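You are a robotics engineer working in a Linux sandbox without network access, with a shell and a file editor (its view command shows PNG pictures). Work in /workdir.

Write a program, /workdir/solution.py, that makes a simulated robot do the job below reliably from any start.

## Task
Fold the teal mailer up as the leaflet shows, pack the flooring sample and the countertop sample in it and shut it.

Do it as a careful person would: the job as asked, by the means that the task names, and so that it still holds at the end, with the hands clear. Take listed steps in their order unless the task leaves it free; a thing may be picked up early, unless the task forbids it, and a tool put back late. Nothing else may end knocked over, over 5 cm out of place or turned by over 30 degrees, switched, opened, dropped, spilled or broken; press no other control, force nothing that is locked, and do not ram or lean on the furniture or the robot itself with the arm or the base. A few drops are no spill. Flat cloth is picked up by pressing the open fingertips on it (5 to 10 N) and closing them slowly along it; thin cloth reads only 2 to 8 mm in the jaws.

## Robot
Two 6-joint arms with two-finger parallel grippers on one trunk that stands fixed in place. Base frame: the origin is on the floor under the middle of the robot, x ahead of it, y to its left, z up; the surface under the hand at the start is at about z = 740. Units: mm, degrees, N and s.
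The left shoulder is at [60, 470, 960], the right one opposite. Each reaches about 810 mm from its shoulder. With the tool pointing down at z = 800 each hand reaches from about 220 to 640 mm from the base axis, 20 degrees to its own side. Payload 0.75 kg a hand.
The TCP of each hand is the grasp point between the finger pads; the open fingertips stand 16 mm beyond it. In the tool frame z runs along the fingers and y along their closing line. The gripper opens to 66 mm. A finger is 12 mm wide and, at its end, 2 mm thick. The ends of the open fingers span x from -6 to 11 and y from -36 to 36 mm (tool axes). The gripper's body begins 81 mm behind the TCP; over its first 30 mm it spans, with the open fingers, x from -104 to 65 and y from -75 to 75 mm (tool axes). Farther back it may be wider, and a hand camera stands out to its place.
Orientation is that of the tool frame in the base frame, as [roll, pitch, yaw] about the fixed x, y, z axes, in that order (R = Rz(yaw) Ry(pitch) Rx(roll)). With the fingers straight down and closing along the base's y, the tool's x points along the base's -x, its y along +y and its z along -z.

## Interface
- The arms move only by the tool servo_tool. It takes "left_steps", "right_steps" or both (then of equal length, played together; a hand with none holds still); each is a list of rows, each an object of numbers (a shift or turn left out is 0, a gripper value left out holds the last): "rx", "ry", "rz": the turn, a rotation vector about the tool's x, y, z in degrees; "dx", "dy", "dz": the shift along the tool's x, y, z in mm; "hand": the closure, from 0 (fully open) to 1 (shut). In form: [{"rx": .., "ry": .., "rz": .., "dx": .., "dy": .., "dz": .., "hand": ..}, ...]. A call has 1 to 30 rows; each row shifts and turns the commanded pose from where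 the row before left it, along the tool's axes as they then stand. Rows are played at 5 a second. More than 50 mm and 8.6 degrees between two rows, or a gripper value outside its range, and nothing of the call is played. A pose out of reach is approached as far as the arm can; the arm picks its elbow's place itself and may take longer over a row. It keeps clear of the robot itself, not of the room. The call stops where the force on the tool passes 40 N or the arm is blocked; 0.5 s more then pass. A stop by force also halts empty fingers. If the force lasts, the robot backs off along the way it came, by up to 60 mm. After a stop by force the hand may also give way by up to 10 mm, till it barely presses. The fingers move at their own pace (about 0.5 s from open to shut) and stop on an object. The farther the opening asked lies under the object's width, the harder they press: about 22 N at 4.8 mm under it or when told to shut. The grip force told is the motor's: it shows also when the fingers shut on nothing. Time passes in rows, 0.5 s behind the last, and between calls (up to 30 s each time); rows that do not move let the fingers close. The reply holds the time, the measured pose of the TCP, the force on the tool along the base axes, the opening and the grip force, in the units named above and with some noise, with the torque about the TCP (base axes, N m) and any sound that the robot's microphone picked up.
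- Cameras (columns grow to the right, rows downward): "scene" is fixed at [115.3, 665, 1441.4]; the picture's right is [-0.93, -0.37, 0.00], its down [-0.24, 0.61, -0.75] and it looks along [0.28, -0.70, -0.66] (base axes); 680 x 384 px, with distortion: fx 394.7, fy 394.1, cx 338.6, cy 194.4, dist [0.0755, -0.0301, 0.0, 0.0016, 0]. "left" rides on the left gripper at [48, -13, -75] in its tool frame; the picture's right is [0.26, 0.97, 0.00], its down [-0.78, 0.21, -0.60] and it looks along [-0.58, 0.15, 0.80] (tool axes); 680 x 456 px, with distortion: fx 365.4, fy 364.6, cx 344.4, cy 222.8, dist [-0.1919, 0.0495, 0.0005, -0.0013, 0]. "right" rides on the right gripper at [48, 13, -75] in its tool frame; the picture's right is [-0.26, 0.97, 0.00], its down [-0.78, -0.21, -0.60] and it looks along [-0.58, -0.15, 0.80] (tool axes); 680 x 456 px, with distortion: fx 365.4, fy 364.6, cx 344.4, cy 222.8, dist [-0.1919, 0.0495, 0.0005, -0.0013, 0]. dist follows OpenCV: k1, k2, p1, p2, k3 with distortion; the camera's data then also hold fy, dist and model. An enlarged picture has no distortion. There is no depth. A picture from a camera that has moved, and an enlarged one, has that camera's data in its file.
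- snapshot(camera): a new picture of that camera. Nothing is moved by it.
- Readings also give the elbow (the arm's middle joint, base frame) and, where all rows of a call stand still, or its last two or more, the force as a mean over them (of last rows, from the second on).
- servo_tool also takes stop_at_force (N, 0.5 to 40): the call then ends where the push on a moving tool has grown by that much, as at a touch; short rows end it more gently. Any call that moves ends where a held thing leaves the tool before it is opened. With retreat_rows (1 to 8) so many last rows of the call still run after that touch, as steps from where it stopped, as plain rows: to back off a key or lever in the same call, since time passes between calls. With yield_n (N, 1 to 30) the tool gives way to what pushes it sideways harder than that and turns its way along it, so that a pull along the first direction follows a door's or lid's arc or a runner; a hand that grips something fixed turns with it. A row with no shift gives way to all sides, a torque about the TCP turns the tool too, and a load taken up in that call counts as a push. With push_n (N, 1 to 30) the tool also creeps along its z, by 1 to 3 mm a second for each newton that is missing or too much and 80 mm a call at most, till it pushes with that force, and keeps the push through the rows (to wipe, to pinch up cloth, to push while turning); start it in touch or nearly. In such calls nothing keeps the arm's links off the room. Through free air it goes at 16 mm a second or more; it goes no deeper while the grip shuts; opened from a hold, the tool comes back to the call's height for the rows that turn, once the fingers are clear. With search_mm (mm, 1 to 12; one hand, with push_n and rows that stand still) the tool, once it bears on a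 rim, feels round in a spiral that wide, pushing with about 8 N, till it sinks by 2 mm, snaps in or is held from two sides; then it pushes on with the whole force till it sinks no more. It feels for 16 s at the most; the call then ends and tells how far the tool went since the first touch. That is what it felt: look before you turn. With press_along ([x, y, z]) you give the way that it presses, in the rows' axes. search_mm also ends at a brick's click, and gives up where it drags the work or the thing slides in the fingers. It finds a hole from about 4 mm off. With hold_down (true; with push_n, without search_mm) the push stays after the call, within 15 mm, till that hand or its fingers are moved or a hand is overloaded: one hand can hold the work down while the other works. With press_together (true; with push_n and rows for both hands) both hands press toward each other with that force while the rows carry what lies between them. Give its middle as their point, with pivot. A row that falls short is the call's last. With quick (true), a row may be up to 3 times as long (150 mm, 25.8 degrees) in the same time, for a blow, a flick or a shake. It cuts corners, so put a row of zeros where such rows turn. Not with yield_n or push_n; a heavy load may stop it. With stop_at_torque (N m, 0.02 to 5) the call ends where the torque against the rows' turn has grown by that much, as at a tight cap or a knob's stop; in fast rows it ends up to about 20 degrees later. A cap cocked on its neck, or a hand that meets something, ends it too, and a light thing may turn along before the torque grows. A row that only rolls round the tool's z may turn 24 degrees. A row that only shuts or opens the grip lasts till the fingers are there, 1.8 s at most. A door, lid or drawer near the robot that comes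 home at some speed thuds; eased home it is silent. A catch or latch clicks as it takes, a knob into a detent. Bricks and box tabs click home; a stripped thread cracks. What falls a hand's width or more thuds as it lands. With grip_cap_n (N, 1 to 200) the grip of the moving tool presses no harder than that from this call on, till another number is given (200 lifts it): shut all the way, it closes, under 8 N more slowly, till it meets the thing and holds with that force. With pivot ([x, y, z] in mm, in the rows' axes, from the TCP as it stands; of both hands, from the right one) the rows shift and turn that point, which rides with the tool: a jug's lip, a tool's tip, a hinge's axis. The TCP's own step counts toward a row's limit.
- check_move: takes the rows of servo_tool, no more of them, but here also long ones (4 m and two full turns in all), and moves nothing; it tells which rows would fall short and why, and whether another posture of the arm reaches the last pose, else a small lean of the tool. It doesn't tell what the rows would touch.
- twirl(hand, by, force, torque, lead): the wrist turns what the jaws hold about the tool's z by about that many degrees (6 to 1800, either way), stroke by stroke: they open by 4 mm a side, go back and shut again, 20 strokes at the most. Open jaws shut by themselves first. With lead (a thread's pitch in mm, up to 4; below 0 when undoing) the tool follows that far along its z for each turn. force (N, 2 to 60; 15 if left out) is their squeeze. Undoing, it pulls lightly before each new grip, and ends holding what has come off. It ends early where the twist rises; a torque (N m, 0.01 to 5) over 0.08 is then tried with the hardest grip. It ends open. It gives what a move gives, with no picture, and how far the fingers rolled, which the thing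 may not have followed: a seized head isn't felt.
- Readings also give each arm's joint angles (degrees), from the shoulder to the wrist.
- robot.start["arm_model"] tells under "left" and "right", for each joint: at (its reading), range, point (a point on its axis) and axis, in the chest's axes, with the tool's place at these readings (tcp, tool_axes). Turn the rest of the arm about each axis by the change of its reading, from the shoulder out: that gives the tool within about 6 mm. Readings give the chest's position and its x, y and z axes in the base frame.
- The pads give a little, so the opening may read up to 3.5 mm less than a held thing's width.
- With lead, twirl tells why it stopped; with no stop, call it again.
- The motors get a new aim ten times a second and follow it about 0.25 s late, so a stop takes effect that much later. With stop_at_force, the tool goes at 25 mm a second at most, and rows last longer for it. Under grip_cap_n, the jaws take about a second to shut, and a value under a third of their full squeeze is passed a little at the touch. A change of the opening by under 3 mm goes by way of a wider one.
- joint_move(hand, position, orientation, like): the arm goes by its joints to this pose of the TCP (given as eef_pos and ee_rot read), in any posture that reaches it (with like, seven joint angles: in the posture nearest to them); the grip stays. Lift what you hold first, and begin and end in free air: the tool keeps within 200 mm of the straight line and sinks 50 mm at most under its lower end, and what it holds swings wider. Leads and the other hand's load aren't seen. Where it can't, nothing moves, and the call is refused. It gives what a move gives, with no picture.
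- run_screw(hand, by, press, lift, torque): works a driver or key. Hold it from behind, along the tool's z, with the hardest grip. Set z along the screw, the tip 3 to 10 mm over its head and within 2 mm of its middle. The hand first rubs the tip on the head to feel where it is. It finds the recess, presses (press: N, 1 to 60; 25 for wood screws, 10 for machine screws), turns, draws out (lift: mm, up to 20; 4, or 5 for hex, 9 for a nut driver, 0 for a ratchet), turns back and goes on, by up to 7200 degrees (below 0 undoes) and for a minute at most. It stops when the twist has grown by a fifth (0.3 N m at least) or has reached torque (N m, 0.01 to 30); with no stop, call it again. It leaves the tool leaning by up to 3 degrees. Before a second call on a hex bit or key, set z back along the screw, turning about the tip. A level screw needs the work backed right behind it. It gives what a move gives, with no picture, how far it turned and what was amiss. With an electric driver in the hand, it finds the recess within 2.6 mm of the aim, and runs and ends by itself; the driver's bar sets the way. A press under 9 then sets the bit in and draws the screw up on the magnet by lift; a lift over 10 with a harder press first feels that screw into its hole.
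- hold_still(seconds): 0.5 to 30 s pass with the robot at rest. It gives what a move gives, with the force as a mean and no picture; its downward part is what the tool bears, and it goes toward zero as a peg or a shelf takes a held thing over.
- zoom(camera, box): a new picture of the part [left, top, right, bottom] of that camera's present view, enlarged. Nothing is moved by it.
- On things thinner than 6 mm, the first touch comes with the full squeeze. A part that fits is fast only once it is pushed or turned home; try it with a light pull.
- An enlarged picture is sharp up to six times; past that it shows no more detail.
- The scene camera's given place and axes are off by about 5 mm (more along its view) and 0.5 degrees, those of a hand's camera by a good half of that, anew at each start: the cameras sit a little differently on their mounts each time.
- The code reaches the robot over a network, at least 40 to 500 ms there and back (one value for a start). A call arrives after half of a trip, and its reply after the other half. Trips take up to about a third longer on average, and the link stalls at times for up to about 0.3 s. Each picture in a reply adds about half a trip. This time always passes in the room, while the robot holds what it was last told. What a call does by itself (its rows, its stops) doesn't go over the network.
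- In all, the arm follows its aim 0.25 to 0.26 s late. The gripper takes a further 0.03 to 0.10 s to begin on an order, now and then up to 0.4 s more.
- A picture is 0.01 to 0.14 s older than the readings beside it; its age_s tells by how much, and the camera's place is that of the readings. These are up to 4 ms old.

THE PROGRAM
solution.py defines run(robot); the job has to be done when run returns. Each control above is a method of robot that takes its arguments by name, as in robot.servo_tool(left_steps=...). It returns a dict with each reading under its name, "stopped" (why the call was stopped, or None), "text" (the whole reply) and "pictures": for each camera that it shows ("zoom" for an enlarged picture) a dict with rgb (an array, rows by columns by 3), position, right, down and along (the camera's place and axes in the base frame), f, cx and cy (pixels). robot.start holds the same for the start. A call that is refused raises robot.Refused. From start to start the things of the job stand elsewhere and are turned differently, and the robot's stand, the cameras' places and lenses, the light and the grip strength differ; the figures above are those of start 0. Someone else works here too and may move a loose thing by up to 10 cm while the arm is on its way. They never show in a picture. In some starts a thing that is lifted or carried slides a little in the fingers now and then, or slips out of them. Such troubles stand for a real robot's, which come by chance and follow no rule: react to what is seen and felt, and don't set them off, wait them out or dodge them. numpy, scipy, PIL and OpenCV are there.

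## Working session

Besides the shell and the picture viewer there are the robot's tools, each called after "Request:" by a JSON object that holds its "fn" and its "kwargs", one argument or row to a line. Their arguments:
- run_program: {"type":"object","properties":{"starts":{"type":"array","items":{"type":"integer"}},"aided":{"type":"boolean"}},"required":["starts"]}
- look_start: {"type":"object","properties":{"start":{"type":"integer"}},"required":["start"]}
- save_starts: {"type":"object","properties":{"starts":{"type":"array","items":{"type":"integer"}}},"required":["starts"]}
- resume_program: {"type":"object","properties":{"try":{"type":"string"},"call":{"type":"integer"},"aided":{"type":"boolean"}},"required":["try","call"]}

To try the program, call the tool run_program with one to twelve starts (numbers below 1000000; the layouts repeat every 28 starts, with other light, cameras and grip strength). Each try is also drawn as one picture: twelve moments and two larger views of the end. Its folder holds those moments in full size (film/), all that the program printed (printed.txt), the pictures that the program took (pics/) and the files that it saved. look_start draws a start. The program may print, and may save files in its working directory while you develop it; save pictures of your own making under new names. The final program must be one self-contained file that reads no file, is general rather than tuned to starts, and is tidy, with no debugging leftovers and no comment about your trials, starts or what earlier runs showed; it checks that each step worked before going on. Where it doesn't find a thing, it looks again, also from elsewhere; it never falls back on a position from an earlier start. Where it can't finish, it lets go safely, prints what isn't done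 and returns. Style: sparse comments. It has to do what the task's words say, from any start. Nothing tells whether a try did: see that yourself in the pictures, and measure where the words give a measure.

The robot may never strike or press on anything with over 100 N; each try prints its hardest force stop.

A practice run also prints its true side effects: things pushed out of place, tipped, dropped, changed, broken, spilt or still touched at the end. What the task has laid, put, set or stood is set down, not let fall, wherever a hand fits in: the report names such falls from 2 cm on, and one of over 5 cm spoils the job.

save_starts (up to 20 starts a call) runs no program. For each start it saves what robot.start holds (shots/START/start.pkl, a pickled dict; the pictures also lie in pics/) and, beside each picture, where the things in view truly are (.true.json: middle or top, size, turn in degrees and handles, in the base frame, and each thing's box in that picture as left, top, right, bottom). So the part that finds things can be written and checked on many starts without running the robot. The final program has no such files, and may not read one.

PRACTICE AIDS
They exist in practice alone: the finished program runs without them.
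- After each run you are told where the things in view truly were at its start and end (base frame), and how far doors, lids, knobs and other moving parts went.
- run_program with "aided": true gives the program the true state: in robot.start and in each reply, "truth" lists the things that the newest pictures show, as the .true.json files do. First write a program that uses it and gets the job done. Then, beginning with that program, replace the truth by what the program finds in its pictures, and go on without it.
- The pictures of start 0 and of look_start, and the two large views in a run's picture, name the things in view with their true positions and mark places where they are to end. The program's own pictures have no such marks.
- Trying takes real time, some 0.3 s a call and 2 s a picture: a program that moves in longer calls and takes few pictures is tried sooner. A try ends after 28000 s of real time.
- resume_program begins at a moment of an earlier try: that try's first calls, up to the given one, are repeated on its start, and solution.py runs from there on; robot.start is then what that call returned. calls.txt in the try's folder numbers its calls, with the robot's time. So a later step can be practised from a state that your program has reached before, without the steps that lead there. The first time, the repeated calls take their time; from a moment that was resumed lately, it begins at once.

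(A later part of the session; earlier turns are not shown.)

```bash
cd /workdir && ls && wc -l src/*.py && cat src/a_arms.py
```

```text
dev
pics
runs
shots
solution.py
src
start0
  354 src/a_arms.py
  264 src/b_vision.py
  199 src/c_sight.py
  785 src/d_job.py
 1602 total
"""Folds the teal mailer, packs the two samples in it and shuts it.

Units are mm, degrees and N. Points on the mailer are (u, v, z) from the middle of its floor:
u to the right, v toward the lid, z up from the table. A side is +1 (right) or -1 (left).
"""
from collections import namedtuple
from contextlib import suppress

import cv2
import numpy as np
from scipy.spatial.transform import Rotation

TABLE = 740.0
PLATE_EDGE, PLATE_TOP = 180.0, 833.0
UP = np.array([0.0, 0.0, 1.0])
FREE = np.zeros(3)
RIGHT, LEFT = 1, -1
NAME = {RIGHT: 'right', LEFT: 'left'}


class Failed(Exception):
    """A step did not work out."""


# ---------------------------------------------------------------- geometry

def unit(v):
    v = np.asarray(v, float)
    return v / np.linalg.norm(v)


def cs(degrees):
    return np.cos(np.radians(degrees)), np.sin(np.radians(degrees))


def turn(vector):
    """The rotation matrix of a rotation vector in degrees."""
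    return cv2.Rodrigues(np.radians(np.asarray(vector, float)))[0]


def rot(axis, degrees):
    return turn(unit(axis) * degrees)


def frame(z, x):
    z = unit(z)
    x = unit(x - z * np.dot(x, z))
    return np.c_[x, np.cross(z, x), z]


def wrap(degrees, period=360):
    return (degrees + period / 2) % period - period / 2


# ---------------------------------------------------------------- arms

UPPER_ARM, FOREARM, HAND_LENGTH = np.array([59.55, 0, 300]), 300.0, 199.8
FLANGE = np.array([[0.0, 0, 1], [0, 1, 0], [-1, 0, 0]])
TIP = np.array([5.5, 0, 16])
OPENING = 66.0
# The joints' give under a load (degrees per N m), their sag and their friction (degrees).
GIVE = np.array([.2, .2, .16, .8, .42, 1])
SAG = np.array([0, .16, .13, 0, 0, 0])
FRICTION = np.array([.2, .42, .2, .22, .3, .25])

# A waypoint of the fingertips; what is left as None stays as it was.
Way = namedtuple('Way', 'point axes gap force', defaults=(None, None, None))
Row = namedtuple('Row', 'point axes gap')


def shoulder(side):
    return np.array([60, -470 * side, 960.0])


def links(side, q):
    """The elbow, the wrist and the tool's axes at joint angles q."""
    axes = turn((0, 0, side * q[0])) @ turn((0, q[1], 0))
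    elbow = shoulder(side) + axes @ UPPER_ARM
    axes = axes @ turn((0, q[2] - 90, 0))
    wrist = elbow + axes[:, 0] * FOREARM
    return elbow, wrist, axes @ turn((side * q[3], 0, 0)) @ turn((0, q[4], 0)) @ turn((side * q[5], 0, 0)) @ FLANGE


def forward(side, q):
    _, wrist, axes = links(side, q)
    return wrist + axes[:, 2] * HAND_LENGTH, axes


def inverse(side, point, axes, near):
    w = point - axes[:, 2] * HAND_LENGTH - shoulder(side)
    upper, crank = np.linalg.norm(UPPER_ARM), np.arctan2(UPPER_ARM[0], UPPER_ARM[2])
    bend = np.arccos(np.clip((w @ w - upper ** 2 - FOREARM ** 2) / (2 * upper * FOREARM), -1, 1))
    lean = np.arctan2(np.hypot(*w[:2]), w[2]) - np.arctan2(FOREARM * np.sin(bend), upper + FOREARM * np.cos(bend))
    waist, q2, q3 = np.degrees([np.arctan2(w[1], w[0]), lean - crank, bend + crank])
    m = (turn((0, 0, waist)) @ turn((0, q2 + q3 - 90, 0))).T @ axes @ FLANGE.T
    q4, q5, q6 = np.degrees([np.arctan2(m[1, 0], -m[2, 0]), np.arccos(np.clip(m[0, 0], -1, 1)),
                             np.arctan2(m[0, 1], m[0, 2])])
    postures = [near + wrap(np.array([side * waist, q2, q3, side * (q4 + flip), sign * q5, side * (q6 + flip)]) - near)
                for sign, flip in ((1, 0), (-1, 180))]
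    return min(postures, key=lambda q: np.abs(q - near).sum())


def base_shift(side, offsets, error):
    """How far an arm's base is off, given its joints' offsets and its tool's error over the middle of the table."""
    q = np.array([54, 45, 75, 0, 60, 54.0])
    return error + forward(side, q)[0] - forward(side, q + offsets)[0]


def gravity(q):
    """The torque of the arm's weight on each joint, in N m."""
    (c2, s2), (c3, s3), (c5, s5) = cs(q[1]), cs(q[1] + q[2] - 90), cs(q[4])
    at_elbow = 1.325 * FOREARM * c3 + 71 * (c3 * c5 - s3 * s5 * cs(q[3])[0])
    return .00981 * np.array([0, 2.18 * (UPPER_ARM[0] * c2 + UPPER_ARM[2] * s2) + at_elbow, at_elbow, 0, 0, 0])


class Arm:
    """One arm: where its fingertips are, and the commands that bring its soft joints to an aim."""

    def __init__(self, side, reply):
        self.side, self.name = side, NAME[side]
        self.tip = TIP
        self.offsets, self.shift = np.zeros(6), np.zeros(3)
        self.read(reply)
        self.opening = min(self.gap, OPENING)
        self.aim = self.q.copy()
        self.slack, self.bias, self.load = np.zeros((3, 6))
        self.command = self.row()

    def read(self, reply):
        axes = Rotation.from_euler('xyz', reply[self.name + '_ee_rot'], degrees=True).as_matrix()
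        angles = np.delete(reply[self.name + '_joint angles'], 2)
        self.q = inverse(self.side, np.array(reply[self.name + '_eef_pos']), axes, angles)
        self.gap = reply[self.name + '_finger_gap']

    def pose(self, q):
        point, axes = forward(self.side, q + self.offsets)
        return point + self.shift + axes @ self.tip, axes

    @property
    def point(self):
        return self.pose(self.q)[0]

    @property
    def goal(self):
        return self.pose(self.aim)[0]

    @property
    def axes(self):
        return self.pose(self.aim)[1]

    def joints(self, point, axes, near):
        return inverse(self.side, point - self.shift - axes @ self.tip, axes, near + self.offsets) - self.offsets

    def stay(self):
        """Takes the place that the fingertips have got to as their aim."""
        self.aim = self.joints(self.point, self.axes, self.aim)
        return self.point

    def row(self):
        weight = gravity(self.aim)
        lead = self.slack * (FRICTION + .1 * np.abs(weight)) - SAG * weight + self.load + self.bias
        return Row(*forward(self.side, self.aim + lead), self.opening)

    def torques(self, q, force):
        point = self.pose(q)[0]
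        return np.array([(self.pose(q + .01 * d)[0] - point) @ force for d in np.eye(6)]) / np.radians(10)

    def path(self, end, end_axes, step, swing_step):
        """Joint angles along a straight line; the wrist rolls the long way round where its range asks for it."""
        start, axes = self.pose(self.aim)
        swing = Rotation.align_vectors(end_axes[:, 2], axes[:, 2])[0].as_rotvec(degrees=True)
        short = Rotation.from_matrix((turn(swing) @ axes).T @ end_axes).as_rotvec(degrees=True)[2]
        paths = []
        for twist in (short, short - 360 * np.sign(short)):
            count = np.ceil(max(1, np.linalg.norm(end - start) / step, np.linalg.norm([*swing, twist]) / swing_step))
            path = [self.aim]
            for t in np.arange(1, count + 1) / count:
                between = turn(swing * t) @ axes @ turn((0, 0, twist * t))
                path.append(self.joints(start + (end - start) * t, between, path[-1]))
            paths.append(np.array(path[1:]))
            if np.abs(paths[-1]).max() < 174:
                break
        return min(paths, key=lambda path: np.abs(path).max())

    def rows(self, ways, step, swing_step):
        rows = []
        for way in (Way(*w) for w in ways):
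            path = self.path(np.asarray(way.point, float), self.axes if way.axes is None else way.axes, step, swing_step)
            gaps = np.linspace(self.opening, self.opening if way.gap is None else way.gap, len(path) + 1)[1:]
            for q, gap in zip(path, gaps):
                load = self.load if way.force is None else GIVE * self.torques(q, way.force)
                growth = (load - self.load) * ((load - self.load) * load > 0)
                self.slack = np.clip(self.slack + (q - self.aim + growth) / .12, -1, 1)
                self.bias = self.bias * np.exp(-np.abs(q - self.aim).max() / 8)
                self.aim, self.load, self.opening = q, load, gap
                rows.append(self.row())
        return rows

    def spheres(self):
        """Spheres (x, y, z, radius) that cover the arm, to mask it in pictures."""
        elbow, wrist, axes = links(self.side, self.q + self.offsets)
        arm = [(*p, 48) for p in np.r_[np.linspace(shoulder(self.side), elbow, 8), np.linspace(elbow, wrist, 8)]]
        hand = [(0, 0, z, 45) for z in (-170, -130)] + [(-75, 0, -120, 38), (55, 0, -82, 26)]
        hand += [(0, y, -90, 28) for y in range(-60, 61, 30)]
        hand += [(5.5 - .06 * s, k * (self.gap / 2 + 1 + .25 * s), 16 - s, 7 + .3 * s)
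                 for s in (0, 5, 11, 18, 26, 36, 48, 62) for k in (1, -1)]
        hand = np.array(hand)
        return np.r_[arm, np.c_[wrist + (hand[:, :3] + UP * HAND_LENGTH) @ axes.T, hand[:, 3]]] + [*self.shift, 0]


class Arms:
    """Plays waypoints on both arms. Indexed by side."""

    def __init__(self, robot):
        self.robot = robot
        self.reply = robot.start
        self.arm = {side: Arm(side, robot.start) for side in NAME}
        self.heard = ''

    def __getitem__(self, side):
        return self.arm[side]

    def take(self, reply):
        self.reply = reply
        self.heard += reply.get('heard') or ''
        for arm in self.arm.values():
            arm.read(reply)

    def sync(self, side, row):
        """Sets the commanded pose absolutely, as a stop leaves it unknown."""
        arm = self[side]
        angles = Rotation.from_matrix(row.axes).as_euler('xyz', degrees=True)
        with suppress(self.robot.Refused):
            self.take(self.robot.joint_move(hand=arm.name, position=row.point.tolist(), orientation=angles.tolist(),
                                            like=self.reply[arm.name + '_joint angles']))
        arm.command = row

    def steps(self, side, rows):
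        steps, last = [], self[side].command
        for row in rows:
            shift = last.axes.T @ (row.point - last.point)
            spin = Rotation.from_matrix(last.axes.T @ row.axes).as_rotvec(degrees=True)
            steps.append(dict(zip(('dx', 'dy', 'dz', 'rx', 'ry', 'rz'), map(float, (*shift, *spin))),
                              hand=float(np.clip(1 - row.gap / OPENING, 0, 1))))
            last = row
        return steps

    def within_limits(self, side, rows):
        out = [self[side].command]
        for row in rows:
            last = out[-1]
            spin = Rotation.from_matrix(last.axes.T @ row.axes).as_rotvec(degrees=True)
            count = int(max(np.linalg.norm(row.point - last.point) / 49, np.linalg.norm(spin) / 8.5)) + 1
            out += [Row(last.point + (row.point - last.point) * t, last.axes @ turn(spin * t), row.gap)
                    for t in np.arange(1, count + 1) / count]
        return out[1:]

    def play(self, rows, rest=0, **options):
        rows = {side: self.within_limits(side, r) for side, r in rows.items()}
        count = max(map(len, rows.values())) + rest
        rows = {side: r + r[-1:] * (count - len(r)) for side, r in rows.items()}
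        done = 0
        while done < count:
            steps = {NAME[side] + '_steps': self.steps(side, r[done:done + 30]) for side, r in rows.items()}
            try:
                self.take(self.robot.servo_tool(**steps, **options))
            except self.robot.Refused as refusal:
                self.halt(str(refusal))
            stop = self.reply['stopped']
            if stop and 'held thing' not in stop:
                self.halt(stop)
            done = done + int(stop.split()[3]) if stop else min(done + 30, count)
            for side, r in rows.items():
                self[side].command = r[done - 1]
                if stop:
                    self.sync(side, r[done - 1])
            if 'out of reach' in self.reply['text']:
                self.halt('out of reach')

    def halt(self, why):
        for side, arm in self.arm.items():
            arm.aim, arm.opening = arm.q.copy(), arm.command.gap
            arm.slack, arm.bias, arm.load = np.zeros((3, 6))
            self.sync(side, arm.row())
        raise Failed('an arm was stopped: ' + why)

    def together(self, ways, step=30, swing=5.5, rest=0, **options):
        self.play({side: self[side].rows(w, step, swing) for side, w in ways.items()}, rest, **options)

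    def go(self, side, *ways, **options):
        self.together({side: ways}, **options)

    def settle(self, side, tries=3, tolerance=.8):
        """Takes up what the joints' friction has left of the way to the aim."""
        arm = self[side]
        for _ in range(tries):
            if np.linalg.norm(arm.point - arm.goal) <= tolerance:
                break
            error = arm.aim - arm.q
            off = np.abs(error) > .06
            arm.bias = arm.bias + error * off * np.where(arm.slack * np.sign(error) > .6, 1, .5)
            arm.slack = np.where(off, np.sign(error), arm.slack)
            self.play({side: [arm.row()]})

    def calm(self, side):
        """Centres the command in the friction band, so that a resting arm does not creep."""
        self[side].slack = np.zeros(6)
        self.play({side: [self[side].row()]})

    def grip(self, side, gap=0, rest=3):
        self[side].opening = gap
        self.play({side: [self[side].row()]}, rest, grip_cap_n=200)

    def press(self, side, force):
        self.go(side, (self[side].stay(), None, None, -force * UP))
        self.calm(side)

    def land(self, sides, force, step=2.5):
        """Lowers the fingertips till they sink no more, and presses them down."""
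        start = {side: self[side].goal for side in sides}
        sinking = list(sides)
        for k in range(1, 14):
            height = {side: self[side].point[2] for side in sinking}
            self.together({side: [(start[side] - UP * k * step,)] for side in sinking})
            sinking = [side for side in sinking if k == 1 or height[side] - self[side].point[2] > .45 * step]
            if not sinking:
                break
        self.together({side: [(self[side].stay(), None, None, -force * UP)] for side in sides})

    def skim(self, side, end, height=1.4):
        """Moves a fingertip along just over the table, where it would stick if it touched."""
        arm, extra = self[side], 0
        spots = list(np.linspace(arm.goal, end, 7))
        for _ in range(20):
            self.go(side, (np.r_[spots[0][:2], TABLE + height + extra], None, None, FREE))
            missing = TABLE + height - arm.point[2]
            extra += .7 * missing
            if abs(missing) < .9:
                spots.pop(0)
            if not spots:
                break

    def release(self, side, gap=30, back=70):
        """Opens the fingers and draws them back."""
        arm = self[side]
        point = arm.goal
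        self.go(side, (point, None, None, FREE), (point, None, gap), (point,), (point,), (point - arm.axes[:, 2] * back,))

    def lift(self, *sides, height=90):
        self.together({side: [(self[side].goal + 3 * UP, None, None, FREE), (np.r_[self[side].goal[:2], TABLE + height],)]
                       for side in sides})

    def wait(self, seconds):
        self.take(self.robot.hold_still(seconds=seconds))
```

```bash
cd /workdir && cat src/d_job.py
```

```text
# ---------------------------------------------------------------- the job

HALF_DEPTH, WALL, LID = 56.6, 65.2, 109.2
# Where the mailer is put (x, y, yaw) so that the hands can get at a part of it.
FOR_BACK, FOR_EARS, FOR_FRONT, FOR_LID = (305, 0, -90), (316, 0, -90), (333, 15, -56), (340, 0, -90)
FOR_SIDE = {RIGHT: (313, 25, -75), LEFT: (305, -15, -105)}
# The blank sweeps the table this far to either side.
WORK_WIDTH = 275
# Nearer to the robot's plate than this, a hand on the table has to lean away from it.
NEAR = PLATE_EDGE + 90


def crease_force(length, angle, radius):
    """About what it takes to bend a crease of that length, at that distance from it."""
    return .074 * length * (min(angle, 12) + .38 * max(0, angle - 12)) / radius


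class Flap:
    """A flap that lies on the table, and the open hand that works on it with one finger."""

    def __init__(self, job, crease, lean, camera):
        self.job, self.lean, self.camera = job, lean, camera
        if crease == 'front':
            self.side, self.hinge, self.length, self.width = RIGHT, (55, -HALF_DEPTH), 65, 180
            self.ways = (0, -1), (1, 0)
        else:
            self.side = crease[1]
            u, v, self.length, self.width = {'back ear': (90, 82, 50.2, 60), 'inner': (165, 0, 61, 107)}[crease[0]]
            self.hinge, self.ways = (self.side * u, v), ((self.side, 0), (0, -1))
        corner = TIP[0] + 5 * camera * np.sign(lean)
        self.outer_tip = np.array([corner, np.sign(self.axes(0)[:, 1] @ self.out) * OPENING / 2, TIP[2]])

    @property
    def out(self):
        return self.job.way(*self.ways[0])

    def at(self, out, z):
        return self.job.at(*self.hinge, z) + out * self.out

    def axes(self, tilt):
        toward = self.job.way(*self.ways[1])
        return rot(np.cross(UP, self.out), tilt) @ leaning(toward, self.lean, self.camera * toward)


class Job(Sight):

    def __init__(self, robot):
        super().__init__(robot)
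        self.samples = {}

    # ------------------------------------------------------------ the mailer's frame

    @property
    def u(self):
        return np.array([*cs(self.state[5]), 0])

    @property
    def v(self):
        return np.cross(UP, self.u)

    def way(self, u, v):
        return u * self.u + v * self.v

    def at(self, u, v, z):
        return np.r_[self.state[:2], TABLE + z] + self.way(u, v)

    def across(self, side, lean, tilt=0):
        """A hand that closes along v and leans to its side."""
        return rot(self.u, tilt) @ leaning(side * self.u, lean, -side * self.u)

    def along(self, lean, tilt=0):
        """A hand that closes along u and leans toward the front."""
        return rot(self.v, tilt) @ leaning(-self.v, lean, -self.v)

    def lies_at(self, place, within):
        return np.linalg.norm((self.state[[0, 1, 5]] - place) * (1, 1, 2)) < within

    def way_to(self, place, point):
        """The points that one on the mailer passes, and the turns so far, as the mailer slides to a place."""
        shift, spin = np.r_[place[:2] - self.state[:2], 0], place[2] - self.state[5]
        middle, count = self.at(0, 0, 0), int(2 + abs(spin) / 8)
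        return [(middle + shift * t + rot(UP, spin * t) @ (point - middle), rot(UP, spin * t))
                for t in np.arange(1, count + 1) / count]

    # ------------------------------------------------------------ trying and checking

    def until(self, what, action, done, tries=4):
        for _ in range(tries):
            try:
                action()
            except Failed:
                self.withdraw(LEFT, RIGHT)
                self.look()
            if done():
                return
        raise Failed(f'could not {what}')

    def withdraw(self, *sides):
        for side in sides:
            arm = self.arms[side]
            with suppress(Failed):
                if arm.point[2] < TABLE + 150:
                    self.arms.release(side, min(OPENING, arm.gap + 25), 50)
                    self.arms.lift(side, height=max(130, arm.goal[2] - TABLE))
        self.rest(*sides)

    def still_there(self):
        """A last look before a hand closes in."""
        if self.look() > 25:
            raise Failed('the mailer was moved')

    def stands(self, crease, low, high):
        """Looks whether a crease's angle is in the range."""
        self.look(anywhere(crease, (low + high) / 2, 0, 110))
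        return low <= self.angle(crease) <= high

    # ------------------------------------------------------------ moving and holding the mailer

    def press_on(self, spots, axes, force):
        """Puts shut fingers on the blank."""
        for side in spots:
            self.arms[side].tip = TIP
        self.arms.together({side: [(self.at(*spot, 90), axes[side], 0, FREE)] for side, spot in spots.items()}, swing=7, rest=1)
        self.still_there()
        self.arms.together({side: [(self.at(*spot, 8),)] for side, spot in spots.items()})
        self.arms.land(spots, force)

    def hold_floor(self, side, spot, axes, force):
        self.press_on({side: spot}, {side: axes}, force)
        self.arms.calm(side)

    def drag(self, place):
        """Slides the flat blank on the table with a finger on each side flap."""
        def awkward(side, spot):
            points = [self.at(*spot, 0), self.way_to(place, self.at(*spot, 0))[-1][0]]
            reach = max(np.linalg.norm((p + 55 * outward(side) - shoulder(side))[:2]) for p in points)
            return max(0, reach - 510) / 30 + max(0, 290 - min(p[0] for p in points)) / 20 + abs(spot[0]) / 300

        def pushing(side):
            start = self.arms[side].point
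            points = [p for p, _ in self.way_to(place, start)]
            end = points[-1] + .12 * (points[-1] - start)
            force = 5 * (end - start) / max(10, np.linalg.norm(end - start)) - 12 * UP
            return [(p, None, None, force) for p in (*points, end)]

        spots = {side: min(((side * u, v) for u in (125, 195) for v in (40, 0, -35)), key=lambda s: awkward(side, s))
                 for side in NAME}
        self.press_on(spots, {side: leaning(sided(side, 2 * (self.at(*spot, 0)[0] < NEAR), 1), 15, -AHEAD)
                              for side, spot in spots.items()}, 10)
        self.arms.together({side: pushing(side) for side in NAME}, step=10)
        self.state[[0, 1, 5]] = place
        self.arms.lift(LEFT, RIGHT)

    def bring(self, place, within=14):
        """Slides the mailer to a place, by a wall or an ear if one stands."""
        def slide():
            ears = [side for side in (LEFT, RIGHT) if self.angle(('back ear', side)) > 80]
            if ears:
                if self.angle('back') > 70:
                    self.hold_front(ears[0], 10, 20)
                else:
                    self.hold_upright(ears[0], 85, 85)
                self.carry(ears[0], place)
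                self.arms.release(ears[0], 30, 90)
            else:
                self.drag(place)
            self.rest(LEFT, RIGHT)
            self.look()

        if not self.lies_at(place, within):
            self.until('slide the mailer', slide, lambda: self.lies_at(place, within), 6)

    def hold_front(self, side, u, lean=28):
        """Holds the mailer down by its front wall; that is set just short of upright, for the rims to pass inside it."""
        self.arms[side].tip = TIP
        axes = self.across(side, lean, 1.3)
        spot = lambda: self.at(side * u, -HALF_DEPTH - 1, 46)
        self.arms.go(side, (spot() + 60 * UP - 30 * axes[:, 2], axes, 42, FREE), swing=7, rest=1)
        self.still_there()
        axes = self.across(side, lean, 1.3)
        self.arms.go(side, (spot() - 35 * axes[:, 2], axes), (spot(),))
        self.arms.settle(side, 1)
        self.arms.grip(side)
        self.arms.press(side, 16)

    def hold_upright(self, side, u, v):
        """Pinches a side wall or a back ear."""
        self.arms[side].tip = TIP
        self.arms.go(side, (self.at(side * u, v, 95), self.along(8, -side * 2), 30, FREE), swing=7, rest=1)
        self.still_there()
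        self.arms.go(side, (self.at(side * u, v, 75), self.along(8, -side * 2)), (self.at(side * u, v, 28),), step=15)
        self.arms.settle(side, 2)
        self.arms.grip(side)

    def carry(self, side, place):
        """Slides the mailer with the hand that holds it."""
        arm = self.arms[side]
        self.arms.go(side, *[(p + UP, spin @ arm.axes, None, FREE) for p, spin in self.way_to(place, arm.goal)], step=8, swing=3)
        self.arms.settle(side)
        self.state[[0, 1, 5]] = place

    # ------------------------------------------------------------ flaps that lie flat

    def pry(self, crease, lean, camera, cap, top=30, rate=2.5):
        """Clamps a flap between one finger at its edge and one behind its crease, and rocks it up."""
        flap = Flap(self, crease, lean, camera)
        side, arms = flap.side, self.arms
        arm = arms[side]
        arm.tip = outer = flap.outer_tip
        inner = outer * (1, -1, 1)
        arms.go(side, (flap.at(flap.length + 9, 70), flap.axes(6), OPENING, FREE), swing=7, rest=1)
        self.still_there()
        arms.go(side, (flap.at(flap.length + 9, 5), flap.axes(6)))
        arms.land([side], 12)
        arm.shift = arm.shift - (arm.point[2] - TABLE) * UP
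        edge = arm.point

        # The inner finger's height on the card tells how the hand is really tilted.
        arm.tip, pivot = inner, edge + flap.axes(2.6) @ (inner - outer)
        arms.go(side, (pivot, flap.axes(2.6), None, -12 * UP), (pivot, flap.axes(-1.5)))
        skew = np.degrees((arm.point[2] - TABLE - 2.6) / 67)

        # The outer finger nudges the blank, so that it is right at the edge.
        arm.tip = outer
        arms.go(side, (edge + 2 * UP, flap.axes(6 + skew), None, FREE))
        arms.skim(side, flap.at(flap.length - 4, 0))
        arms.land([side], 12, 1.5)
        edge = arm.point
        if edge[2] > TABLE + 1.8:
            raise Failed('the finger got on top of the flap')
        self.state[:2] += flap.out[:2] * ((edge - flap.at(flap.length, 0)) @ flap.out)
        arm.tip, pivot = inner, edge + flap.axes(2.6 + skew) @ (inner - outer)
        load = -20.5 * UP - 3.5 * flap.out
        arms.go(side, (pivot, flap.axes(2.6 + skew), None, -12 * UP), (pivot, flap.axes(2 + skew), None, -20.5 * UP))
        arms.go(side, *[(pivot - k * flap.out, None, OPENING - 2 * k, load) for k in range(4)], (pivot - 3 * flap.out, None, 0),
                rest=2, grip_cap_n=cap)
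        arm.tip = inner * (1, (arm.gap + 2) / OPENING, 1)
        pivot = arm.stay()
        arms.go(side, (pivot, flap.axes(-10), None, load), swing=2.5)
        arms.go(side, (pivot, flap.axes(-top), None, load), swing=rate, rest=10)
        if arm.gap < 30:
            raise Failed('the flap slipped off the finger')
        arms.go(side, (pivot, None, OPENING, -3 * UP), (pivot, None, None, FREE), (pivot + 15 * UP,), (pivot + 80 * UP, flap.axes(0)))
        arms.grip(side, OPENING, 0)
        self.state = bent(self.state, {crease: .3 * top})

    def fold(self, crease, lean, camera, tilt, end, step, dwell):
        """Gets a finger under a pried flap and folds it far over, as the card springs back."""
        flap = Flap(self, crease, lean, camera)
        side, length = flap.side, flap.length
        self.arms[side].tip = flap.outer_tip
        radius = length - 12
        force = lambda t: crease_force(flap.width, t, radius)
        arc = lambda t, r=radius: flap.at(r * cs(t)[0], 2 + r * cs(t)[1])
        push = lambda t: force(t) * (UP * cs(t)[0] - flap.out * cs(t)[1])
        over = lambda *span: [(arc(t), None, None, push(t)) for t in np.linspace(*span)]
        rising = [(flap.at(length * cs(t)[0] - 2 - cs(tilt)[1] * min(12, t), max(2, length * cs(t)[1] - 12 * cs(tilt)[0])),
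                   None, None, -flap.out * max(7, force(t))) for t in range(4, 76 - tilt, 7)]
        start = self.angle(crease)
        if start < 35:
            self.arms.go(side, (flap.at(length + 8, 80), flap.axes(tilt), OPENING, FREE), (flap.at(length + 8, 5),))
            self.arms.skim(side, flap.at(length - 1, 0))
            self.arms.go(side, *rising, *over(85 - tilt, 120, 6), step=step)
        else:
            beside = length * cs(start)[0] + 18
            self.arms.go(side, (flap.at(beside, 100), flap.axes(tilt), OPENING, FREE), (flap.at(beside, radius * cs(start)[1]),))
            self.arms.go(side, *over(start, 120, 6), step=step)
        # The blank turns a little about the finger that holds it.
        self.state = bent(self.state, {crease: 120})
        self.look()
        self.arms.go(side, *over(125, end, 6), step=step)
        self.arms.wait(dwell)
        self.arms.go(side, *[(arc(t), None, None, push(t) * max(0, t - 110) / 70) for t in np.arange(end - 16, 79, -15)],
                     (arc(75, length + 8), None, None, FREE), (arc(80, length + 45),), step=20)

    def fold_back_ear(self, side):
        ear = 'back ear', side

        def action():
            self.bring(FOR_BACK, 24)
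            if self.angle(ear) < 20:
                self.pry(ear, 15, 1, 8)
            self.hold_floor(-side, (-side * 50, 10), leaning(outward(-side), 30, -AHEAD), 20)
            self.fold(ear, 0, 1, 8, 168, 10, 7)
            self.arms.lift(-side)
            self.rest(LEFT, RIGHT)

        self.until(f'fold the {NAME[side]} back ear', action, lambda: self.stands(ear, 85, 115), 5)

    def fold_front(self):
        end = 146

        def action():
            nonlocal end
            self.bring(FOR_FRONT)
            if self.angle('front') < 20:
                self.pry('front', 0, -1, 12, 19, .6)
            self.hold_floor(LEFT, (-48, 22), leaning(-self.u, 24, -self.v), 22)
            self.fold('front', 10, -1, 12, end, 2.5, 10)
            end = min(end + 5, 160)
            self.arms.lift(LEFT)
            self.rest(LEFT, RIGHT)

        self.until('fold the front wall', action, lambda: self.stands('front', 86, 100), 10)

    def sweep_front_ear(self, side):
        """Sweeps the ear round to the wall's inside and pinches its crease."""
        self.arms[side].tip = TIP
        axes, radius = self.across(side, 15, 2), 36

        def at(t, gap=None, up=0):
            u, v = radius * np.array(cs(t))
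            gap = max(0, v + 10) if gap is None else gap
            return (self.at(side * (90 + u), v - 59 - gap / 2, np.interp(t, (20, 70), (48, 40)) + up),
                    rot(self.u, np.interp(t, (-10, 50), (-17, 0))) @ axes, gap)

        def push(t):
            return crease_force(60, max(0, t), radius) * self.way(-side * cs(t)[1], cs(t)[0]) * (t < 125)

        self.arms.go(side, (*at(-52, 0, 55), FREE), at(-52), swing=7)
        self.arms.go(side, *[(*at(t), push(t)) for t in (*range(-38, 106, 13), 120, 130, 140)], step=12)
        self.arms.go(side, at(150, 20), at(162, 10), (at(180, 0)[0] + 1.5 * self.v, axes, 0), rest=25)
        if self.arms[side].gap > 4:
            self.state = bent(self.state, {('front ear', side): 100})
< truncated lines 327-455 >
...(rim + 12 * UP,), (rim + 12 * UP, None, 0), (rim + 3 * UP,), step=12)
        arms.settle(side, 2)
        arms.go(side, *[(rim - 2 * UP, None, None, -force * UP) for force in (4, 10, 15, 19)], rest=4)
        arms.go(side, (rim, None, None, FREE), (rim + 30 * UP,))

    def look_at_side(self, side, *expected):
        self.arms[side].tip = TIP
        self.arms.go(side, (self.at(side * 115, -55, 150), self.along(0), OPENING, FREE), swing=7, rest=1)
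        chain = [(name, side) for name in ('outer', 'rim', 'inner')]
        shapes = [expected, (0, 0, 0), (0, 0, 10), (86, 94, 86)] + [(a, b, b) for a in (30, 50, 70) for b in (5, 30, 55)]
        self.look([dict(zip(chain, angles)) for angles in shapes])
        return [self.angle(crease) for crease in chain]

    def fold_side(self, side):
        """The other hand holds the mailer throughout."""
        for _ in range(5):
            try:
                if self.angle(('outer', side)) < 20:
                    self.lift_side(side)
                    if self.look_at_side(side, 48, 0, 12)[0] < 20:
                        self.pry(('inner', side), 0, 1, 9)
                        continue
                self.arms.heard = ''
                self.roll_side(side)
            except Failed:
                self.withdraw(side)
            outer, rim, inner = self.look_at_side(side, 86, 94, 86)
            if 'click' in self.arms.heard and outer > 75 and rim + inner > 150:
                self.state = bent(self.state, {(name, side): 90 for name in ('front ear', 'back ear', 'outer', 'rim', 'inner')})
                return
        raise Failed(f'could not lock the {NAME[side]} side wall')

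    def fold_right_side(self):
        self.ease_back_wall(5)
        self.fold_side(RIGHT)

    def fold_left_side(self):
        self.hold_upright(RIGHT, 90, 5)
        self.arms.release(LEFT, 26, 90)
        self.rest(LEFT, out=300)
        self.carry(RIGHT, FOR_SIDE[LEFT])
        self.arms.press(RIGHT, 16)
        self.look()
        self.fold_side(LEFT)
        self.rest(LEFT)
        self.carry(RIGHT, FOR_LID)
        self.arms.release(RIGHT, 26, 90)
        self.rest(RIGHT)
        self.look()

    # ------------------------------------------------------------ samples

    def grasp(self, shape, state):
        """Takes a sample from the table across its width; gives the hand."""
        side = RIGHT if state[1] < 0 else LEFT
        arm = self.arms[side]
        arm.tip = TIP
        spot = lambda: np.r_[state[:2], TABLE + 8]
        ways = [frame(-UP, np.array([*cs(state[5] + half), 0])) for half in (0, 180)]
        axes = min(ways, key=lambda a: abs(arm.joints(spot(), a, np.array([40, 30, 70, 0, 60, 0.0]))[5] - 20))
        if state[0] < NEAR:
            length, width = axes[:, 0], axes[:, 1]
            axes = turn(np.cross(UP, 30 * length[0] * length + 10 * width[0] * width)) @ axes
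        self.arms.go(side, (spot() - 100 * axes[:, 2] + 40 * axes[:, 0], axes, OPENING, FREE), swing=7, rest=2)
        seen = self.fit_sample(shape, self.view(side), state)
        if seen is not None:
            axes, state = rot(UP, seen[5] - state[5]) @ axes, seen
            self.arms.go(side, (spot() + 60 * UP, axes), (spot() + 25 * UP,))
            self.arms.settle(side, 2)
            seen = self.fit_sample(shape, self.view(side), state, whole=False)
        if seen is None or np.linalg.norm(seen[:2] - state[:2]) > 6:
            raise Failed(f'the {shape.name} was moved')
        self.arms.go(side, (spot(),), step=8)
        if arm.point[2] > TABLE + 13:
            raise Failed(f'a finger came down on the {shape.name}')
        self.arms.grip(side)
        self.holds(side, shape)
        return side

    def holds(self, side, shape):
        if abs(self.arms[side].gap + 1 - shape.width) > 4:
            raise Failed(f'the {shape.name} is not in the fingers')

    def set_down(self, side, shape, spot):
        """Lowers the held sample till it rests, with its underside at about that spot, and lets go."""
        self.arms.settle(side, 2)
        self.holds(side, shape)
        self.arms.go(side, (spot + 14 * UP,), step=8)
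        self.arms.land([side], 2)
        self.holds(side, shape)
        self.arms.release(side, shape.width + 7, 100)

    def park(self, side, shape):
        """Lays the held sample lengthwise beside the working area."""
        arm, blank_edges = self.arms[side], MAILER.edges(self.state, UP)[0]
        spots = [sided(side, x, WORK_WIDTH + shape.width / 2 + 5, TABLE) for x in range(300, 500, 10)]
        crowded = lambda p: (np.abs(blank_edges - p)[:, :2] < (shape.length / 2 + 10, shape.width / 2 + 15)).all(1).any()
        spot = min(spots, key=lambda p: abs(p[0] - arm.goal[0]) + 1000 * crowded(p))
        heading = np.degrees(np.arctan2(arm.axes[1, 0], arm.axes[0, 0]))
        self.arms.go(side, (arm.goal + 20 * UP,), (spot + 28 * UP, rot(UP, -wrap(heading, 180)) @ arm.axes), step=15)
        self.set_down(side, shape, spot)
        self.samples[shape.name] = np.r_[spot, 0, 0, 0]

    def lay_in(self, side, shape, height):
        self.arms.go(side, (self.arms[side].goal + 25 * UP,), step=15)
        self.arms.go(side, (self.at(side * 200, -10, 33), self.across(side, 0)), step=25)
        self.holds(side, shape)
        self.look()
        self.arms.go(side, (self.at(side * 180, 0, 93), self.across(side, 0)), (self.at(0, 3, 93),), step=20)
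        self.set_down(side, shape, self.at(0, 3, height))

    def locate(self, shape, home):
        state = self.samples.pop(shape.name, None)
        return self.find_sample(shape, home) if state is None else state

    def make_room(self):
        """Moves aside the samples that lie where the blank will be swung."""
        for home, shape in SAMPLES.items():
            for _ in range(5):
                state = self.locate(shape, home)
                if np.abs(shape.edges(state, UP)[0][:, 1]).min() > WORK_WIDTH:
                    self.samples[shape.name] = state
                    break
                try:
                    self.park(self.grasp(shape, state), shape)
                except Failed:
                    self.withdraw(LEFT, RIGHT)
            else:
                raise Failed(f'could not move the {shape.name} aside')
            self.rest(LEFT, RIGHT)
        self.look()

    def filling(self, side):
        """Feels how high the mailer is filled."""
        self.look()
        self.arms.go(side, (self.at(0, 3, 130), self.across(side, 0), 0), (self.at(0, 3, 50),), step=20)
        height = 60
        while self.arms[side].point[2] - TABLE < height - 2:
            height = self.arms[side].point[2] - TABLE
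            self.arms.land([side], 2)
        self.arms.lift(side, height=130)
        self.rest(side)
        return height

    def pack(self):
        height = 3
        for home, shape in SAMPLES.items():
            for _ in range(6):
                self.bring(FOR_LID, 20)
                state = self.locate(shape, home)
                try:
                    side = self.grasp(shape, state)
                    if state[0] >= NEAR:
                        self.lay_in(side, shape, height)
                        break
                    self.park(side, shape)
                except Failed:
                    self.withdraw(LEFT, RIGHT)
                    if self.filling(home) > height + shape.height / 2:
                        break
            else:
                raise Failed(f'could not pack the {shape.name}')
            self.rest(LEFT, RIGHT)
            height += shape.height

    # ------------------------------------------------------------ lid

    def lid_axes(self, angle):
        """The way out along the lid and its inner normal, at an angle from upright toward shut."""
        c, s = cs(angle)
        return c * UP - s * self.v, -c * self.v - s * UP

    def on_lid(self, angle, u, out, inward=0):
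        along, normal = self.lid_axes(angle)
        return self.at(u, HALF_DEPTH + WALL * cs(self.angle('back'))[0], 66.5) + out * along + inward * normal

    def bend_tuck(self, end):
        """Pinches the tuck flap from the side and rolls it over, with the lid about upright."""
        self.arms[RIGHT].tip = TIP
        c, s = cs(72)

        def at(angle, bend, back=0):
            along = self.lid_axes(angle + bend)[0]
            axes = frame(-c * along - s * self.u, along)
            return self.on_lid(angle, 52, LID) + 36 * along - back * axes[:, 2], axes

        lid = lambda: self.angle('back') + self.angle('lid') - 90
        self.arms.go(RIGHT, (*at(lid(), self.angle('tuck'), 75), OPENING, FREE), swing=7, rest=1)
        self.still_there()
        self.arms.go(RIGHT, at(lid(), self.angle('tuck')))
        self.arms.grip(RIGHT)
        self.arms.go(RIGHT, *map(at, np.linspace(lid(), -5, 9), np.linspace(self.angle('tuck'), end, 9)), step=6, swing=4)
        self.arms.wait(6)
        sprung = .6 * end
        self.arms.go(RIGHT, *[at(-5, t) for t in np.linspace(end, sprung, 4)], (*at(-5, sprung), 30), at(-5, sprung),
                     at(-5, sprung, 75), step=15)
        self.state = bent(self.state, {'lid': -8, 'tuck': sprung})

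    def look_at_lid(self, lid, tuck):
        """Looks at the lid and its flaps from both sides, given the angles expected."""
        self.stand_back(LEFT, RIGHT)
        self.look(anywhere('lid', lid, -50, 90), anywhere('tuck', tuck, 0, 90),
                  *[anywhere(('wing', side), self.angle(('wing', side)), -20, 100) for side in NAME])

    def fold_tuck(self):
        def action():
            self.bring(FOR_LID, 20)
            self.hold_front(LEFT, 10, 20)
            self.bend_tuck(112)
            self.arms.release(LEFT)

        def done():
            self.look_at_lid(-8, 62)
            return self.angle('tuck') > 48

        self.until('fold the tuck flap', action, done)

    def sweep_wing(self, side):
        """Sweeps a wing round to the lid's inside and pinches its crease."""
        self.arms[side].tip = TIP
        along, (c, s) = self.lid_axes(-5)[0], cs(60)
        axes = frame(-c * along - s * side * self.u, along)

        def at(t, gap=OPENING, radius=42, back=0):
            u, inward = radius * np.array(cs(t))
            return self.on_lid(-5, side * (81.8 + u), 45, inward + 2 - gap / 2) - back * axes[:, 2], axes, gap

        self.arms.go(side, (*at(-45, back=70), FREE), at(-45), swing=7)
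        self.arms.go(side, *map(at, (-25, -5, 15, 30, 45, 60, 75, 90)), *[at(t, 42 * cs(t)[1] + 12) for t in (105, 120, 135)], step=10)
        self.arms.go(side, at(150, 24, 38), at(165, 12, 35), at(180, 0, 33), rest=25)
        self.arms.go(side, at(160, 22, 36), at(140, 42), at(120, 55), at(100, 62), at(85, back=70), step=15)

    def fold_wing(self, side):
        def action():
            self.bring(FOR_LID, 20)
            self.hold_front(-side, 10, 20)
            self.sweep_wing(side)
            self.arms.release(-side)
            self.state = bent(self.state, {('wing', side): 100})

        def done():
            self.look_at_lid(-8, self.angle('tuck'))
            return self.angle(('wing', side)) > 85

        self.until(f'fold the {NAME[side]} wing', action, done)

    def hold_rim(self):
        """Holds the mailer down by the top of its left wall, clear of the lid."""
        arm = self.arms[LEFT]
        arm.tip = TIP
        self.arms.go(LEFT, (self.at(-130, -5, 110), self.along(0, -50), 0, FREE), swing=7, rest=1)
        self.still_there()
        self.arms.go(LEFT, (self.at(-88, -5, 76), self.along(0, -50)), step=15)
        self.arms.settle(LEFT)
        self.arms.land([LEFT], 18, 2)
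        self.arms.calm(LEFT)
        if arm.point[2] < TABLE + 62:
            raise Failed('the finger missed the wall')

    def push_lid_shut(self):
        """One open hand: its far finger brings the lid down, its near one steers the tuck flap in."""
        self.arms[RIGHT].tip = TIP
        hinge = HALF_DEPTH + WALL * cs(self.angle('back'))[0]

        def at(v, z, gap=OPENING, lean=22):
            return self.at(-12, v + gap / 2, z), self.across(LEFT, -lean), gap

        def arc(t, radius, gap=OPENING):
            return at(hinge - radius * cs(t)[1], 66.5 + radius * cs(t)[0], gap, np.interp(t, (0, 40), (31, 22)))

        push = 3 * self.v - 2 * UP
        self.arms.go(RIGHT, (*at(20, 230, lean=31), FREE), at(70, 222, lean=31), arc(-10, 140), arc(-10, 130))
        self.arms.go(RIGHT, *[arc(t, 125) for t in range(0, 51, 10)], step=5)
        self.arms.settle(RIGHT, 2)
        self.arms.go(RIGHT, (*arc(56, 112, 52), push), (*arc(62, 102, 46), push), step=2.5)
        self.arms.settle(RIGHT, 2, 1.5)
        self.arms.go(RIGHT, *[(*arc(t, 102, gap), push) for t, gap in ((70, 53), (76, 61), (82, OPENING))], step=2.5)
        self.arms.go(RIGHT, (*at(-50, 85), FREE), at(-80, 101), (*at(-85, 72), -3 * UP), step=4)
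        self.arms.land([RIGHT], 6, 2)
        self.arms.wait(8)

    def shut(self):
        def action():
            if self.angle('lid') < 20:
                self.bring(FOR_LID, 20)
            self.hold_rim()
            if self.angle('lid') >= 20:
                self.bend_tuck(108)
                self.stand_back(RIGHT)
            self.push_lid_shut()
            self.arms.lift(RIGHT, LEFT, height=140)

        def done():
            self.look_at_lid(97, 82)
            return self.angle('back') + self.angle('lid') > 174

        self.until('shut the lid', action, done)

    def steps(self):
        return [('finding the mailer', self.calibrate),
                ('making room', self.make_room),
                ('right back ear', lambda: self.fold_back_ear(RIGHT)),
                ('left back ear', lambda: self.fold_back_ear(LEFT)),
                ('front wall', self.fold_front),
                ('right front ear', lambda: self.fold_front_ear(RIGHT)),
                ('left front ear', lambda: self.fold_front_ear(LEFT)),
                ('prying the right side flap', lambda: self.pry_side(RIGHT)),
                ('prying the left side flap', lambda: self.pry_side(LEFT)),
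                ('back wall', self.raise_back_wall),
                ('leaning the lid back', self.lean_lid_back),
                ('right side wall', self.fold_right_side),
                ('left side wall', self.fold_left_side),
                ('packing the samples', self.pack),
                ('tuck flap', self.fold_tuck),
                ('right wing', lambda: self.fold_wing(RIGHT)),
                ('left wing', lambda: self.fold_wing(LEFT)),
                ('shutting the lid', self.shut)]


def run(robot):
    job = Job(robot)
    steps = job.steps()
    for number, (_, step) in enumerate(steps):
        try:
            step()
        except Failed as why:
            with suppress(Failed):
                job.withdraw(LEFT, RIGHT)
            print(f'Stopped: {why}. Not done:', ', '.join(name for name, _ in steps[number:]))
            return
    print('The mailer is folded, packed and shut.')
```

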